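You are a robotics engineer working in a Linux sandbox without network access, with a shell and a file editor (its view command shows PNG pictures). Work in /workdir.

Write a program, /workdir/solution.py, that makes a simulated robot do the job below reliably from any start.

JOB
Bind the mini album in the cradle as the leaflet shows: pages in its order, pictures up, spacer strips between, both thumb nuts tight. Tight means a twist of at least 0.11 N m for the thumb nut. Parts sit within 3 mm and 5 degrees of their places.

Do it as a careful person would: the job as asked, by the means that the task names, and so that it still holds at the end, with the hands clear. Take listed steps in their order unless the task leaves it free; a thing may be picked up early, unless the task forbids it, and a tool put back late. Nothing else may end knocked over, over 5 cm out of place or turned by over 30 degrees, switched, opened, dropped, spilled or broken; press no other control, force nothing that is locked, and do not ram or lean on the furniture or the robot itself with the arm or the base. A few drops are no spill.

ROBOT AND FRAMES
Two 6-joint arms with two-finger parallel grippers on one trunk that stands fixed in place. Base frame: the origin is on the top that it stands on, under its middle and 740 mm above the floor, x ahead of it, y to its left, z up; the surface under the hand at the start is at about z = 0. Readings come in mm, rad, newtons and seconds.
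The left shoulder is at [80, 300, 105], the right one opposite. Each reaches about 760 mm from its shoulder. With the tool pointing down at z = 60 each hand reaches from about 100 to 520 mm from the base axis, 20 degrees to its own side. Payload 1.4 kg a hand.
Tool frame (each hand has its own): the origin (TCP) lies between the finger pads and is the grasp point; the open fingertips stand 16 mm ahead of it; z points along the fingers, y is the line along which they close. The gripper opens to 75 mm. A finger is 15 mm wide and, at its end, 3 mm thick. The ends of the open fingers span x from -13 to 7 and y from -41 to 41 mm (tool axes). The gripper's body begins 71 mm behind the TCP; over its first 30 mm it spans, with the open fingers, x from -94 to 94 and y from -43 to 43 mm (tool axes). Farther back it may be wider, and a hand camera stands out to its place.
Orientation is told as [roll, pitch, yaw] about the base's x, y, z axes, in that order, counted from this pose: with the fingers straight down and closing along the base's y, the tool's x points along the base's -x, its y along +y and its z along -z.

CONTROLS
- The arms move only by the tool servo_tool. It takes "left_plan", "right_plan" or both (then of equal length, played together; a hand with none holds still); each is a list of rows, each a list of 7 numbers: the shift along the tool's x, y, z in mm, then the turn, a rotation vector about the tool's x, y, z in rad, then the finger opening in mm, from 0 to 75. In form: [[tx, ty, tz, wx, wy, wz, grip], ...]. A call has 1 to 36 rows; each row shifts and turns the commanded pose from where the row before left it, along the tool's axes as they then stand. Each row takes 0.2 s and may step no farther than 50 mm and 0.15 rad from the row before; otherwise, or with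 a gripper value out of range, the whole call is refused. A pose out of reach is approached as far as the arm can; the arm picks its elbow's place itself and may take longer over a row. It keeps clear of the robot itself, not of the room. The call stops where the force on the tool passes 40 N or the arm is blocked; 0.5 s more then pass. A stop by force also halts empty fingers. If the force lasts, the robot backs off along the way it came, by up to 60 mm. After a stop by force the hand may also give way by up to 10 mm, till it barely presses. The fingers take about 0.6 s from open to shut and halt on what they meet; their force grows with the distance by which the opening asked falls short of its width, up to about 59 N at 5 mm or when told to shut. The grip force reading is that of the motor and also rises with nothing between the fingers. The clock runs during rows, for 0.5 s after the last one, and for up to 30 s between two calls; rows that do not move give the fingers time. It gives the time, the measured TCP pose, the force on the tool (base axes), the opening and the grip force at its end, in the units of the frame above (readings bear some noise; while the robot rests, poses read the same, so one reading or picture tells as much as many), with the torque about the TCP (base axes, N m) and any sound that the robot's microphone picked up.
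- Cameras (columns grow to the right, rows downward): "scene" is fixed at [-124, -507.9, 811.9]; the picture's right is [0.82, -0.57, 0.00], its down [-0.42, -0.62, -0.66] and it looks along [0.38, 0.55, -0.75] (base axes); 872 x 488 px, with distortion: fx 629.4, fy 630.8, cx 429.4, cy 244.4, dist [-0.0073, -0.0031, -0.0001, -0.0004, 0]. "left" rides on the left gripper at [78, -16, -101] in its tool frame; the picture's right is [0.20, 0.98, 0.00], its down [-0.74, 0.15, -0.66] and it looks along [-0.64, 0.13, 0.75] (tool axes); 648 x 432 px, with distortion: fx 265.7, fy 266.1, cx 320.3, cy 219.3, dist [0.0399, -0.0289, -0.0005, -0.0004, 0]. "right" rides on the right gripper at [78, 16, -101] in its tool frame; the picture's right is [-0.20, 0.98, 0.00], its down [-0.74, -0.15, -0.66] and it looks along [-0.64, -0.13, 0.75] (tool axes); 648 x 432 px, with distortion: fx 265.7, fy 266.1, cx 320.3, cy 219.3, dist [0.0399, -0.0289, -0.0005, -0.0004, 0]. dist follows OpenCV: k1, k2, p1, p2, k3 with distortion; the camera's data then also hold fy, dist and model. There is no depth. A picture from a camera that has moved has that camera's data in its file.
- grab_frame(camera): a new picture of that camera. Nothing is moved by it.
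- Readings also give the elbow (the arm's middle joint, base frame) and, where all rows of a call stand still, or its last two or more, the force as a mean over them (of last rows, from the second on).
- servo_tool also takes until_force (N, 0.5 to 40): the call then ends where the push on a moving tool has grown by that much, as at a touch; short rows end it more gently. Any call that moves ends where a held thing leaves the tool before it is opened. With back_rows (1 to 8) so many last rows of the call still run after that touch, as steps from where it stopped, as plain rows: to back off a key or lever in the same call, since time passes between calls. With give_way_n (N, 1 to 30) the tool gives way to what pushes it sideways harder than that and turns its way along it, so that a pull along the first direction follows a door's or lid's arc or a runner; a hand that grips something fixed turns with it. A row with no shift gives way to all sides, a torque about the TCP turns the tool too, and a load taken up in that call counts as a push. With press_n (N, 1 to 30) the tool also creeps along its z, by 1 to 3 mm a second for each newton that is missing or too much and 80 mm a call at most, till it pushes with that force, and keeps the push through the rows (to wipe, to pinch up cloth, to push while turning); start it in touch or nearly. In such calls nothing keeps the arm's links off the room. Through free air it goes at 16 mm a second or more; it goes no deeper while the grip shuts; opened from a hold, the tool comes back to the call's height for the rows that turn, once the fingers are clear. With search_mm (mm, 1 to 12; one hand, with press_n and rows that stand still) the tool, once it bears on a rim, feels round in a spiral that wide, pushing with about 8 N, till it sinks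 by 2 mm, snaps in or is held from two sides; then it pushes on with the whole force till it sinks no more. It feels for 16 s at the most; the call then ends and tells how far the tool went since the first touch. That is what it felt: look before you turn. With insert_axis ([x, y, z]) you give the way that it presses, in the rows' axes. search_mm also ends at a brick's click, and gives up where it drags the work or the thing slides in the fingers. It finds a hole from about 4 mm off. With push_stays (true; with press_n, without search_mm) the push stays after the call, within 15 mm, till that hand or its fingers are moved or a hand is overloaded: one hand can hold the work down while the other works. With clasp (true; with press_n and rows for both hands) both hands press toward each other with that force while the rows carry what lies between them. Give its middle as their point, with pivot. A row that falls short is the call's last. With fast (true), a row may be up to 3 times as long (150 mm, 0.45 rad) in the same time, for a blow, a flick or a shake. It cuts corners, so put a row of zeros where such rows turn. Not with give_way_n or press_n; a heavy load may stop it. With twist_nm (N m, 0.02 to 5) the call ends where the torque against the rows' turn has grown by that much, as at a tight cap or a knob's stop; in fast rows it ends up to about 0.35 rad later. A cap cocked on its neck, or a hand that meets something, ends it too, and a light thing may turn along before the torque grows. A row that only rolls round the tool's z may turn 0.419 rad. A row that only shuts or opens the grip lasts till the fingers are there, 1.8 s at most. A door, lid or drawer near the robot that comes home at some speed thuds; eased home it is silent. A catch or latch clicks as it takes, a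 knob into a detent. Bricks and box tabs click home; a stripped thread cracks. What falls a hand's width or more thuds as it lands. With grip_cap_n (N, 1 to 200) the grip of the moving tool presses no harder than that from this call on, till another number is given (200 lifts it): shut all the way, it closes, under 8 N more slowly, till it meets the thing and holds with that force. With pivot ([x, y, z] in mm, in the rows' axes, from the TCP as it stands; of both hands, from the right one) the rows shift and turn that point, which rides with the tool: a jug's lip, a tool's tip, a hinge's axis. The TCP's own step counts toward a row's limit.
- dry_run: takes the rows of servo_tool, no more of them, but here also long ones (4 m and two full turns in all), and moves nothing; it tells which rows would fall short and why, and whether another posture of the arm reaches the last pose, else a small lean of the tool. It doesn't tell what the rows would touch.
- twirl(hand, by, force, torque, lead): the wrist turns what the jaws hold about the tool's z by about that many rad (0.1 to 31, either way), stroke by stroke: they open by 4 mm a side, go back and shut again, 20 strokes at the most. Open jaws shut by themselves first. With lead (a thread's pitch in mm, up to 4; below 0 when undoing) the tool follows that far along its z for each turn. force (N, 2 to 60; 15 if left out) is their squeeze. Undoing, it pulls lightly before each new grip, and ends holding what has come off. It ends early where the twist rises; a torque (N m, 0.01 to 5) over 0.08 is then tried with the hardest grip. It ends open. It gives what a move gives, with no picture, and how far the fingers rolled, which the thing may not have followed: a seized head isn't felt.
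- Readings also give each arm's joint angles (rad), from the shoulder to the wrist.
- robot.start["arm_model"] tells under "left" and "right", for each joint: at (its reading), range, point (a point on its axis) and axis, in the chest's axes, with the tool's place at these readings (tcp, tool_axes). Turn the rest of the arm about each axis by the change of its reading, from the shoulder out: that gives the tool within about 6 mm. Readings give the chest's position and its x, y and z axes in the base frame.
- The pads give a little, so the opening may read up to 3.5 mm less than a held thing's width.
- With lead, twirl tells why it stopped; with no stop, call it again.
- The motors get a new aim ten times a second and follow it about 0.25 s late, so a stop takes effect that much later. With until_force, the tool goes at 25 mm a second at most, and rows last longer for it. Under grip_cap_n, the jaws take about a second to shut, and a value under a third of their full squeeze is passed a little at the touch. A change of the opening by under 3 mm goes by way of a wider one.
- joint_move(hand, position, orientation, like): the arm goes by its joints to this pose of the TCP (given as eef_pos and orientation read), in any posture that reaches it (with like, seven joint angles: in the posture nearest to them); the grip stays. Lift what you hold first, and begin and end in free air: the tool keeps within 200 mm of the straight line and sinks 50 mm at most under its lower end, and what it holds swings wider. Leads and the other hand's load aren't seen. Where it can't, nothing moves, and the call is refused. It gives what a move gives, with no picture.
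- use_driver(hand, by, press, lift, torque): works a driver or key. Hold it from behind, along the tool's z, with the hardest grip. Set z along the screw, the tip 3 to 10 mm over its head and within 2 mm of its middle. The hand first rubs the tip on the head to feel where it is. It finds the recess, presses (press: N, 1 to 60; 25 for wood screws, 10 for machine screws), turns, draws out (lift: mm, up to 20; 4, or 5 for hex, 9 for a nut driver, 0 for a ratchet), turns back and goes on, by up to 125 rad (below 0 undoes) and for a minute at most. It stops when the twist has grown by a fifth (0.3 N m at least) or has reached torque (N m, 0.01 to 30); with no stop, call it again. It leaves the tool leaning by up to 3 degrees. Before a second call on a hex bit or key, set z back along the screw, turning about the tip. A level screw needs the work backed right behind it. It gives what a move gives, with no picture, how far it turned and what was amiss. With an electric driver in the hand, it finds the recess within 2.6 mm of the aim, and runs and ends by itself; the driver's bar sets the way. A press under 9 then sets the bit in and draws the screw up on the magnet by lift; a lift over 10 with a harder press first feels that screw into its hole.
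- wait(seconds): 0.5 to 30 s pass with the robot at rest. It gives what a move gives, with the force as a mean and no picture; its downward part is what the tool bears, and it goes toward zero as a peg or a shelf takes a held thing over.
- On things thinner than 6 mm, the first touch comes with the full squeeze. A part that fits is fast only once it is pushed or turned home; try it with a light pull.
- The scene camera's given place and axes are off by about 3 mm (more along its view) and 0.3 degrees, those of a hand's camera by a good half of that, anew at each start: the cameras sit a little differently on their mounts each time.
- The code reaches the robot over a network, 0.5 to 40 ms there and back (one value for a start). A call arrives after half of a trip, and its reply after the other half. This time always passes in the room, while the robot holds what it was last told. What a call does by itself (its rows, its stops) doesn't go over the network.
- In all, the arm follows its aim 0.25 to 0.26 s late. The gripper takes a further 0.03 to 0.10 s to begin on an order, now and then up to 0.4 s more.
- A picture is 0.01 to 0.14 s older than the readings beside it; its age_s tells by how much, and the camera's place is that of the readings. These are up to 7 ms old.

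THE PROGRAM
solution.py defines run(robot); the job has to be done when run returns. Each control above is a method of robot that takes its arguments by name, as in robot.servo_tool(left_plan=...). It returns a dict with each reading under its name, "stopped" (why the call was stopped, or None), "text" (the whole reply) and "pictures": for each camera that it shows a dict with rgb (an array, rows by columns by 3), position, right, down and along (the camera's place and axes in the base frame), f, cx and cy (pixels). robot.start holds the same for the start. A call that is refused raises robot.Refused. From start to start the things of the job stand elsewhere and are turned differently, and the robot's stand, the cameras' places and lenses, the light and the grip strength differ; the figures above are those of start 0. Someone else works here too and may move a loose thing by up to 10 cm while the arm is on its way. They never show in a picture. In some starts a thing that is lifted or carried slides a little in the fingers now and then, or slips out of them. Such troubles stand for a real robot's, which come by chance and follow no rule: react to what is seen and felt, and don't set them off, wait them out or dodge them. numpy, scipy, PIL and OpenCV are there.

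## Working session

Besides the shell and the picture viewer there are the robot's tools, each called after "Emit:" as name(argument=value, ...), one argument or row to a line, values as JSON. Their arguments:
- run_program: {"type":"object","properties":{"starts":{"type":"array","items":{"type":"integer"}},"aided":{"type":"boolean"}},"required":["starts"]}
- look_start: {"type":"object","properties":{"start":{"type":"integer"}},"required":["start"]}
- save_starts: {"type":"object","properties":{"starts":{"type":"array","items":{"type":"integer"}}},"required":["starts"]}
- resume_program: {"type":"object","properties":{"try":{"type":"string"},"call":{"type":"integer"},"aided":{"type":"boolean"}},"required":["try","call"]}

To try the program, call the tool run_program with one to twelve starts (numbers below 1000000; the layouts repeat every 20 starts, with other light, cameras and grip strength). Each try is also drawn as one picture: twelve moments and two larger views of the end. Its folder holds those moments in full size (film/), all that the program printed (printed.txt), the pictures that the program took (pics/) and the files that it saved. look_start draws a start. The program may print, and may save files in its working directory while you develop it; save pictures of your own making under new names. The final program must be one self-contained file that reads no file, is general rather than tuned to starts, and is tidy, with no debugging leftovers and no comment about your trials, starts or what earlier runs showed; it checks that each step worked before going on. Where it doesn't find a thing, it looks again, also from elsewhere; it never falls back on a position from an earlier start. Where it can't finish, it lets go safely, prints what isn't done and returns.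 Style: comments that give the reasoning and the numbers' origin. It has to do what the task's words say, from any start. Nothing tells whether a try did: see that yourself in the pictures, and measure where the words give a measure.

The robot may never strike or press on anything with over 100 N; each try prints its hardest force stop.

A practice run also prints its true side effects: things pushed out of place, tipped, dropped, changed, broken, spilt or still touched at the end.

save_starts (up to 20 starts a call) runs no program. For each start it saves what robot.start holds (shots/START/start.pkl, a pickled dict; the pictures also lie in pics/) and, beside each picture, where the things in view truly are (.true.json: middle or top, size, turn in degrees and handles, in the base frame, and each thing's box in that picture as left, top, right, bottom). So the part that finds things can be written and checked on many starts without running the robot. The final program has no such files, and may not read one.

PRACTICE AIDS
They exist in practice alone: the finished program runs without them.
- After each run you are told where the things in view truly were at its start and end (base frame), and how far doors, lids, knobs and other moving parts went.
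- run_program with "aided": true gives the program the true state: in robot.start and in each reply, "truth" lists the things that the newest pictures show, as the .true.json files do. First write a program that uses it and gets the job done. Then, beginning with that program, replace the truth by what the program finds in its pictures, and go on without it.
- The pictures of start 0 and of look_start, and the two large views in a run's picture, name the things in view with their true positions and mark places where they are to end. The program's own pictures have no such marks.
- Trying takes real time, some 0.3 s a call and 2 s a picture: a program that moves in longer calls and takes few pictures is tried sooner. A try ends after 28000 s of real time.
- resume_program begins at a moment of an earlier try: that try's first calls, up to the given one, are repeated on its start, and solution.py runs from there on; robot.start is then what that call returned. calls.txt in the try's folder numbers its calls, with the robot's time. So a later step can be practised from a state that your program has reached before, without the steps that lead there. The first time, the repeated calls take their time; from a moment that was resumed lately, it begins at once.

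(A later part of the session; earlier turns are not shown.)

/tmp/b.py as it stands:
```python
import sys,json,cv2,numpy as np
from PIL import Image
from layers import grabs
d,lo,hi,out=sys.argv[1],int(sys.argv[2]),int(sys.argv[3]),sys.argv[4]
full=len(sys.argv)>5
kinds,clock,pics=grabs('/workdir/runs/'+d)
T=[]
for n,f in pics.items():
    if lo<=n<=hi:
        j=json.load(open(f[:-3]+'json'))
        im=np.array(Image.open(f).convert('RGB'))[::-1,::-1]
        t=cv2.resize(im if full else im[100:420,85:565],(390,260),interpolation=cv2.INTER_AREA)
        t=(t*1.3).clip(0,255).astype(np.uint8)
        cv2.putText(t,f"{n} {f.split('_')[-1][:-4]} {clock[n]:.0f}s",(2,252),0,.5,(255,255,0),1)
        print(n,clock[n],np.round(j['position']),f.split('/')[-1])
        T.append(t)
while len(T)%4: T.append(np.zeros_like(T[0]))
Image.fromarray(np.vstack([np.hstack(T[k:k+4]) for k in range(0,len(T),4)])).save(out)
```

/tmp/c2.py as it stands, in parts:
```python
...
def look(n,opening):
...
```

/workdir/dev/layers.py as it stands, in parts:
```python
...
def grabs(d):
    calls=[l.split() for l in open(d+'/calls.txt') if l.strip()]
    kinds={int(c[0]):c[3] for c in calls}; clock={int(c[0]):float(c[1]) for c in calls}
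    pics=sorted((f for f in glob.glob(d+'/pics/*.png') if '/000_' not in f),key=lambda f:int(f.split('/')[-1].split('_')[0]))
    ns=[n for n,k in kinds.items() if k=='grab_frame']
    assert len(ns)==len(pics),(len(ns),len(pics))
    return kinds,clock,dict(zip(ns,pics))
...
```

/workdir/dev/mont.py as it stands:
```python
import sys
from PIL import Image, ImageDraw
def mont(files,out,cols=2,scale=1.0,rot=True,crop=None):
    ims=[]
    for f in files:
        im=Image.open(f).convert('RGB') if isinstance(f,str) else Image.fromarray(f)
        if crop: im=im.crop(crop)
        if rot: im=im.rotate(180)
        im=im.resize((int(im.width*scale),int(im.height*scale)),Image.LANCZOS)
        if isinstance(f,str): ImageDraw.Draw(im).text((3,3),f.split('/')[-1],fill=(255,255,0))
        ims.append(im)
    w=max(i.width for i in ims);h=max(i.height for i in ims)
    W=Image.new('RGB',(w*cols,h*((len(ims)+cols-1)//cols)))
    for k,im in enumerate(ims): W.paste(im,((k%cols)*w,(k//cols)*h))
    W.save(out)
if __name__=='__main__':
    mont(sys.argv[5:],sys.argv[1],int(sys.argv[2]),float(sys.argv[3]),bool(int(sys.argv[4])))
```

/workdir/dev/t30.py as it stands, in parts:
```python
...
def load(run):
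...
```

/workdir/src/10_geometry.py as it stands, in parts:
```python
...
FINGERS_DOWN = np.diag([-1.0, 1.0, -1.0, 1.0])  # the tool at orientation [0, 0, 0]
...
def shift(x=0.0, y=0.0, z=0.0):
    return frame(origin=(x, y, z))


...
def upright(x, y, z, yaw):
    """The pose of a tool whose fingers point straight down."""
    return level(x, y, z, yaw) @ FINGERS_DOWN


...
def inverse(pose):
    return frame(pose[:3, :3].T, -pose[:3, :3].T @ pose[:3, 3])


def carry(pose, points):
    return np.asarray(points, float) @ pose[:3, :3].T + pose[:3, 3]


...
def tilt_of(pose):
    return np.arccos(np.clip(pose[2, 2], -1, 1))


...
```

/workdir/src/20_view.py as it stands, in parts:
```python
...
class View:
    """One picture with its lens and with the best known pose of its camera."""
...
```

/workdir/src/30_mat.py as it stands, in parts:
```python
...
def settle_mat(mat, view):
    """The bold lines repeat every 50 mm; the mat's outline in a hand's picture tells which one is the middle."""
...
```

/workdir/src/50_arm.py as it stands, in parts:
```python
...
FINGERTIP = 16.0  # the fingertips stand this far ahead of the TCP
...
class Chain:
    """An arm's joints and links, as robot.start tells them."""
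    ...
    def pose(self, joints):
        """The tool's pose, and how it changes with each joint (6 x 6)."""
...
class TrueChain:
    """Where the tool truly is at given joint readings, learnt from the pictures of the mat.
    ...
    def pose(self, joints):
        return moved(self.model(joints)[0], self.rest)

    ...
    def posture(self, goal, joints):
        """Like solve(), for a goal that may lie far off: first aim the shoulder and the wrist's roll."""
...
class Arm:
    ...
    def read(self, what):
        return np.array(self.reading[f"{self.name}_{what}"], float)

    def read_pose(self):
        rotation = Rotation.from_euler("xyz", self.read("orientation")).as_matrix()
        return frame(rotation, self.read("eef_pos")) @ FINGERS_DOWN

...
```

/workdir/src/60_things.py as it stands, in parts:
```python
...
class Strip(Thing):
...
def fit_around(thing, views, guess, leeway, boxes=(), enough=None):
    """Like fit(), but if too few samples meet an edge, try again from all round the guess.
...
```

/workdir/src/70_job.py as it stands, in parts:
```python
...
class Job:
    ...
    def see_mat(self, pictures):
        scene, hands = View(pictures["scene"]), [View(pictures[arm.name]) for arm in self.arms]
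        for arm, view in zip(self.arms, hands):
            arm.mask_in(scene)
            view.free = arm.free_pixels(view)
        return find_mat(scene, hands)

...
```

```bash
cd /workdir; export PYTHONPATH=$PYTHONPATH:/workdir/dev; cat > /tmp/g.py <<'E'
from lib import *
import json
from PIL import Image
from layers import grabs
start=pickle.load(open('/workdir/shots/239/start.pkl','rb'))
kinds,clock,pics=grabs('/workdir/runs/068_start239')
class Fake:
    def grab_frame(self,camera): return {'pictures':{camera:self.pic}}
fake=Fake(); fake.start=start
job=Job(fake)
def feed(n,opening):
    f=pics[n]; h=f.split('_')[-1][:-4]; arm=getattr(job,h)
    j=json.load(open(f[:-3]+'json')); j['rgb']=np.array(Image.open(f).convert('RGB')); fake.pic=j
    tool=View(j).told@inverse(arm.told_mount)
    z=TrueChain(arm.chain); z.errors[:]=0
    q=z.posture(tool,arm.read('joint angles')[Chain.TURNING])
    q7=np.zeros(7); q7[Chain.TURNING]=q
    arm.reading=dict(arm.reading); arm.reading.update({h+'_joint angles':q7,h+'_eef_pos':tool[:3,3],h+'_orientation':Rotation.from_matrix((tool@inverse(FINGERS_DOWN))[:3,:3]).as_euler('xyz'),h+'_opening':opening})
    return arm
mat=job.see_mat(start['pictures'])
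ns=sorted(pics); print(ns[:12],[pics[n].split('_')[-1] for n in ns[:12]])
arm=feed(ns[0],75); arm.mat=mat; v=arm.look(); mat=shift(*(arm.read_pose()-arm.pose)[:2,3])@settle_mat(mat,v)
for a in job.arms: a.mat,a.sightings=mat,[]
for n in ns[1:9]: feed(n,75).look()
for n in ns:
    if n in (45,77,104,131,158,185,212,237,264): v=feed(n,75).look(); print(n,v.sure)
s=Strip(); prev=None
for n in ns:
    if 264<n<370:
        arm=feed(n,19 if n>273 else 30); v=arm.look()
        if n<=273: print(n,arm.name,v.sure,arm.pose[:3,3],carry(arm.pose,(0,0,FINGERTIP))); continue
        if arm.name!=pics[277].split('_')[-1][:-4] or n==369: continue
        best=None
        for d in (5,9,13):
            g=upright(0,0,2,0)@shift(z=2+d-FINGERTIP)
            guess=arm.pose@inverse(g) if prev is None else arm.pose@prev
            r=fit_around(s,[v],guess,(3,0.4,4,0.03,0.15,0.01),enough=0.95)
            if best is None or r.share>best.share: best=r
            if prev is not None: break
        prev=inverse(arm.pose)@best.pose
        reach=-carry(inverse(prev),(0,0,FINGERTIP))[2]
        print(n,v.sure,round(best.share,2),'reach %.1f'%reach,'holes z-32',carry(best.pose,s.holes)[:,2]-32,'tip z-32 %.1f'%(carry(arm.pose,(0,0,FINGERTIP))[2]-32),'tilt %.1f'%np.degrees(tilt_of(best.pose)))
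E
python /tmp/g.py
```

```text
[1, 2, 3, 5, 7, 9, 12, 14, 16, 18, 20, 24] ['left.png', 'left.png', 'right.png', 'right.png', 'right.png', 'right.png', 'left.png', 'left.png', 'left.png', 'left.png', 'left.png', 'right.png']
45 True
77 True
104 True
131 True
158 True
185 True
212 True
237 True
264 True
268 right True [ 397.8  -146.7    59.47] [ 397.81 -146.76   43.47]
270 right True [ 399.75 -145.38   30.92] [ 399.74 -145.4    14.92]
272 right True [ 398.89 -144.85   27.29] [ 398.87 -144.86   11.29]
275 True 1.0 reach 9.4 holes z-32 [2.48 3.52] tip z-32 -6.4 tilt 1.0
277 True 0.98 reach 10.0 holes z-32 [63.97 64.23] tip z-32 54.1 tilt 0.4
279 True 1.0 reach 9.4 holes z-32 [52.3 52.5] tip z-32 43.0 tilt 0.2
281 True 0.98 reach 10.8 holes z-32 [48.56 47.62] tip z-32 37.3 tilt 1.0
283 True 0.98 reach 12.7 holes z-32 [50.97 48.57] tip z-32 37.0 tilt 2.2
285 True 1.0 reach 9.6 holes z-32 [46.93 46.91] tip z-32 37.3 tilt 0.9
287 True 0.98 reach 9.8 holes z-32 [44.12 44.14] tip z-32 34.3 tilt 0.8
289 True 0.96 reach 8.8 holes z-32 [42.77 44.12] tip z-32 34.6 tilt 1.2
291 True 0.98 reach 9.6 holes z-32 [45.11 45.88] tip z-32 35.8 tilt 0.9
293 True 0.96 reach 10.3 holes z-32 [39.34 39.68] tip z-32 29.2 tilt 0.8
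295 True 0.9 reach 10.7 holes z-32 [39.17 39.47] tip z-32 28.6 tilt 0.7
297 True 0.9 reach 10.8 holes z-32 [39.31 39.52] tip z-32 28.6 tilt 0.6
299 True 0.88 reach 11.0 holes z-32 [39.52 39.64] tip z-32 28.6 tilt 0.6
301 True 0.88 reach 11.0 holes z-32 [39.56 39.63] tip z-32 28.6 tilt 0.6
303 True 0.86 reach 11.0 holes z-32 [39.4  39.49] tip z-32 28.4 tilt 0.6
305 True 0.86 reach 11.1 holes z-32 [39.48 39.57] tip z-32 28.4 tilt 0.6
307 True 0.86 reach 11.2 holes z-32 [39.58 39.62] tip z-32 28.4 tilt 0.6
309 True 0.84 reach 11.1 holes z-32 [39.58 39.6 ] tip z-32 28.5 tilt 0.6
311 True 0.9 reach 10.3 holes z-32 [38.48 39.06] tip z-32 28.5 tilt 0.8
313 True 0.84 reach 10.6 holes z-32 [38.84 39.18] tip z-32 28.4 tilt 0.7
315 True 0.82 reach 10.8 holes z-32 [39.03 39.31] tip z-32 28.4 tilt 0.8
317 True 0.82 reach 10.9 holes z-32 [39.18 39.34] tip z-32 28.4 tilt 0.8
319 True 0.84 reach 11.0 holes z-32 [39.29 39.41] tip z-32 28.4 tilt 0.8
321 True 0.92 reach 10.9 holes z-32 [39.21 39.41] tip z-32 28.4 tilt 0.8
323 True 0.88 reach 10.9 holes z-32 [39.18 39.4 ] tip z-32 28.4 tilt 0.8
325 True 0.88 reach 10.9 holes z-32 [39.2  39.36] tip z-32 28.4 tilt 0.8
327 True 0.88 reach 11.9 holes z-32 [40.47 40.07] tip z-32 28.4 tilt 0.8
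331 True 1.0 reach 10.3 holes z-32 [93.47 93.75] tip z-32 83.3 tilt 1.5
333 True 1.0 reach 10.4 holes z-32 [93.95 93.84] tip z-32 83.5 tilt 0.9
335 True 1.0 reach 10.5 holes z-32 [94.44 94.4 ] tip z-32 83.9 tilt 1.2
345 True 0.96 reach 10.4 holes z-32 [59.84 62.45] tip z-32 50.8 tilt 2.4
347 True 0.96 reach 9.6 holes z-32 [54.1 54.3] tip z-32 44.6 tilt 0.4
349 True 0.98 reach 11.7 holes z-32 [49.49 47.94] tip z-32 37.0 tilt 1.6
351 True 0.96 reach 9.3 holes z-32 [43.09 43.56] tip z-32 34.0 tilt 0.8
353 True 0.98 reach 9.8 holes z-32 [45.62 45.9 ] tip z-32 36.0 tilt 0.8
355 True 0.98 reach 7.7 holes z-32 [42.6 44.1] tip z-32 35.5 tilt 1.5
357 True 0.98 reach 8.8 holes z-32 [45.82 46.72] tip z-32 37.4 tilt 0.9
359 True 1.0 reach 10.4 holes z-32 [45.21 44.68] tip z-32 34.5 tilt 1.3
361 True 0.98 reach 11.4 holes z-32 [46.84 46.34] tip z-32 35.2 tilt 1.5
363 True 0.98 reach 13.0 holes z-32 [49.3  47.42] tip z-32 35.3 tilt 2.6
365 True 1.0 reach 11.0 holes z-32 [40.28 40.46] tip z-32 29.4 tilt 1.5
```

```bash
cd /workdir; export PYTHONPATH=$PYTHONPATH:/workdir/dev; python /tmp/b.py 068_start247 433 457 /tmp/b.png >/dev/null; python - <<'E'
import json
from layers import grabs
for s in range(236,248):
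    kinds,clock,pics=grabs(f'/workdir/runs/068_start{s}')
    z=[]
    for n,f in pics.items():
        if n>=33:
            h=json.load(open(f[:-3]+'json'))['position'][2]
            if h>195 and z: break
            z.append(round(h))
    print(s,z)
E
md5sum solution.py dev/keep/final_068.py; grep -c "" solution.py; sed -n 1,30p solution.py; sed -n '/^def run/,$p' solution.py
```

```text
236 [171, 150, 145, 140, 137]
237 [174, 152, 146, 145, 139, 137]
238 [183, 160, 154, 154, 154, 155, 155, 154, 154, 149, 150, 150, 152, 151, 152, 150, 150, 151, 146, 151, 145, 143]
239 [181, 161, 154, 147, 145]
240 [182, 159, 153, 153, 146, 144]
241 [175, 152, 146, 146, 145, 145, 147, 142, 145, 145, 139, 138, 138, 138, 138]
242 [174, 151, 147, 145, 145, 139, 141, 142, 135, 134]
243 [176, 153, 147, 147, 146, 140, 138]
244 [176, 157, 159, 158, 157, 160, 157, 159, 159, 160, 154, 154, 150, 157, 150, 149]
245 [173, 150, 142, 142, 143, 143, 137, 135, 139, 137, 139, 132, 129, 124]
246 [177, 155, 149, 149, 142, 140]
247 [174, 151, 146, 146, 139, 138]
b73cde168a2016589a6e58cf71e18e05  solution.py
b73cde168a2016589a6e58cf71e18e05  dev/keep/final_068.py
1907
"""Bind the mini album: stack cover, strips and pages on the posts, then tighten both thumb nuts.

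The holes leave half a millimetre round the posts, while the arms' readings are off by several
millimetres and degrees. So nothing relies on the readings alone:

1. The grid on the cutting mat locates a hand's camera in every picture, and these sightings
   calibrate that arm as the work goes on.
2. Each thing is found by its colours, then measured by fitting its edges to the pictures: where
   it lies, how it sits in the fingers, and where it has come to rest.
3. The pages' order is read from the leaflet.
4. Each step checks its result. If that is amiss, the robot looks round anew and tries again.
"""
from collections import namedtuple
from copy import copy
from itertools import permutations, product

import cv2
import numpy as np
from scipy import ndimage
from scipy.optimize import lsq_linear
from scipy.spatial.transform import Rotation


# ---------------------------------------------------------------------------
# Poses (4 x 4 matrices, mm and rad)
# ---------------------------------------------------------------------------

UP = np.array([0.0, 0.0, 1.0])
FINGERS_DOWN = np.diag([-1.0, 1.0, -1.0, 1.0])  # the tool at orientation [0, 0, 0]

def run(robot):
    job = Job(robot)
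    for step in (job.bind, job.clear_hands):
        try:
            step()
        except (Trouble, robot.Refused, ValueError) as trouble:  # a fit without a solution raises the last
            print(f"Stopped: {trouble}.")
    if job.missing:
        print("Not done: " + ", ".join(part.name for part in job.missing) + ".")
    else:
        print("The album is bound and both nuts are tight.")
```

View /tmp/b.png

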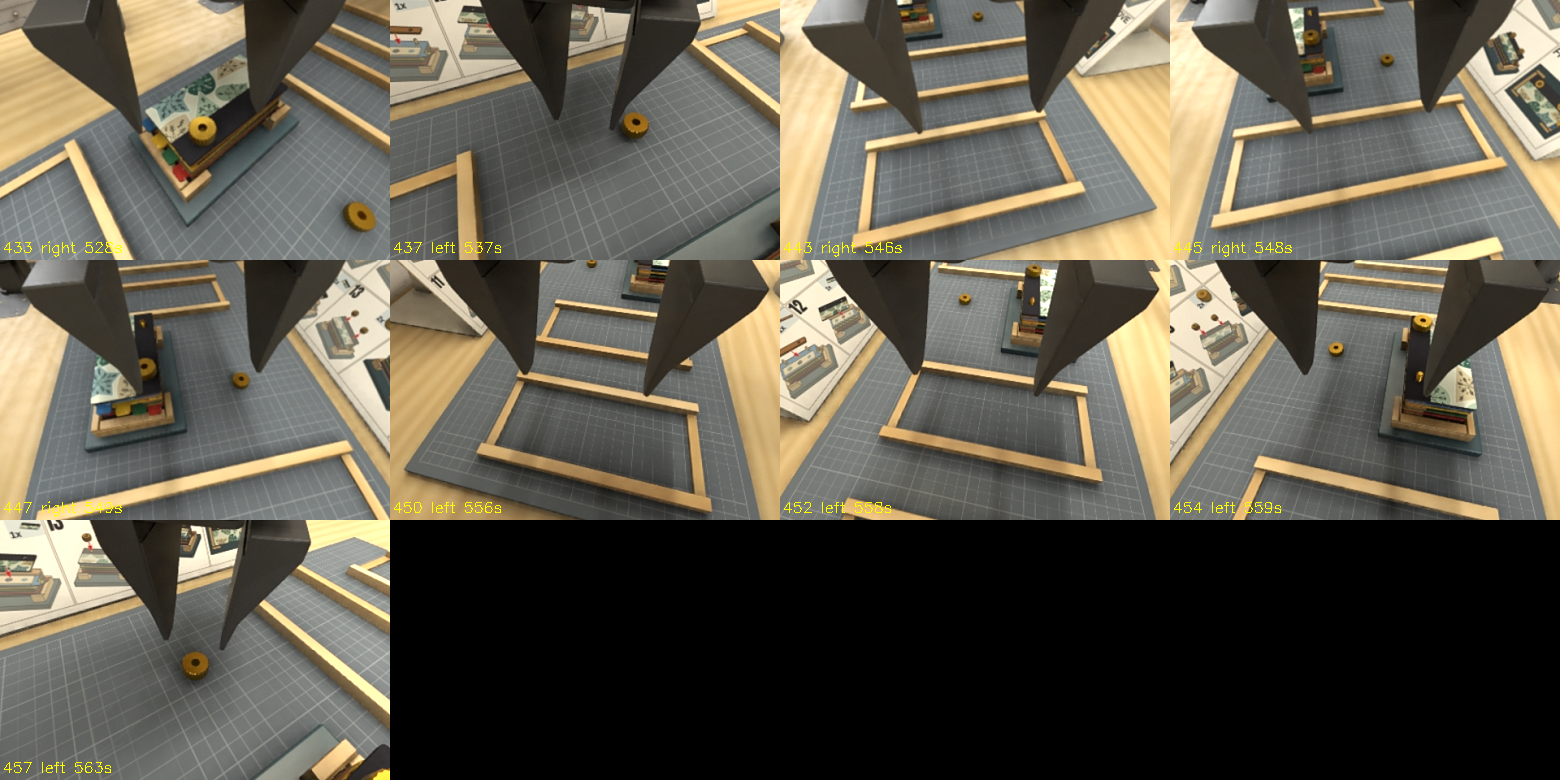

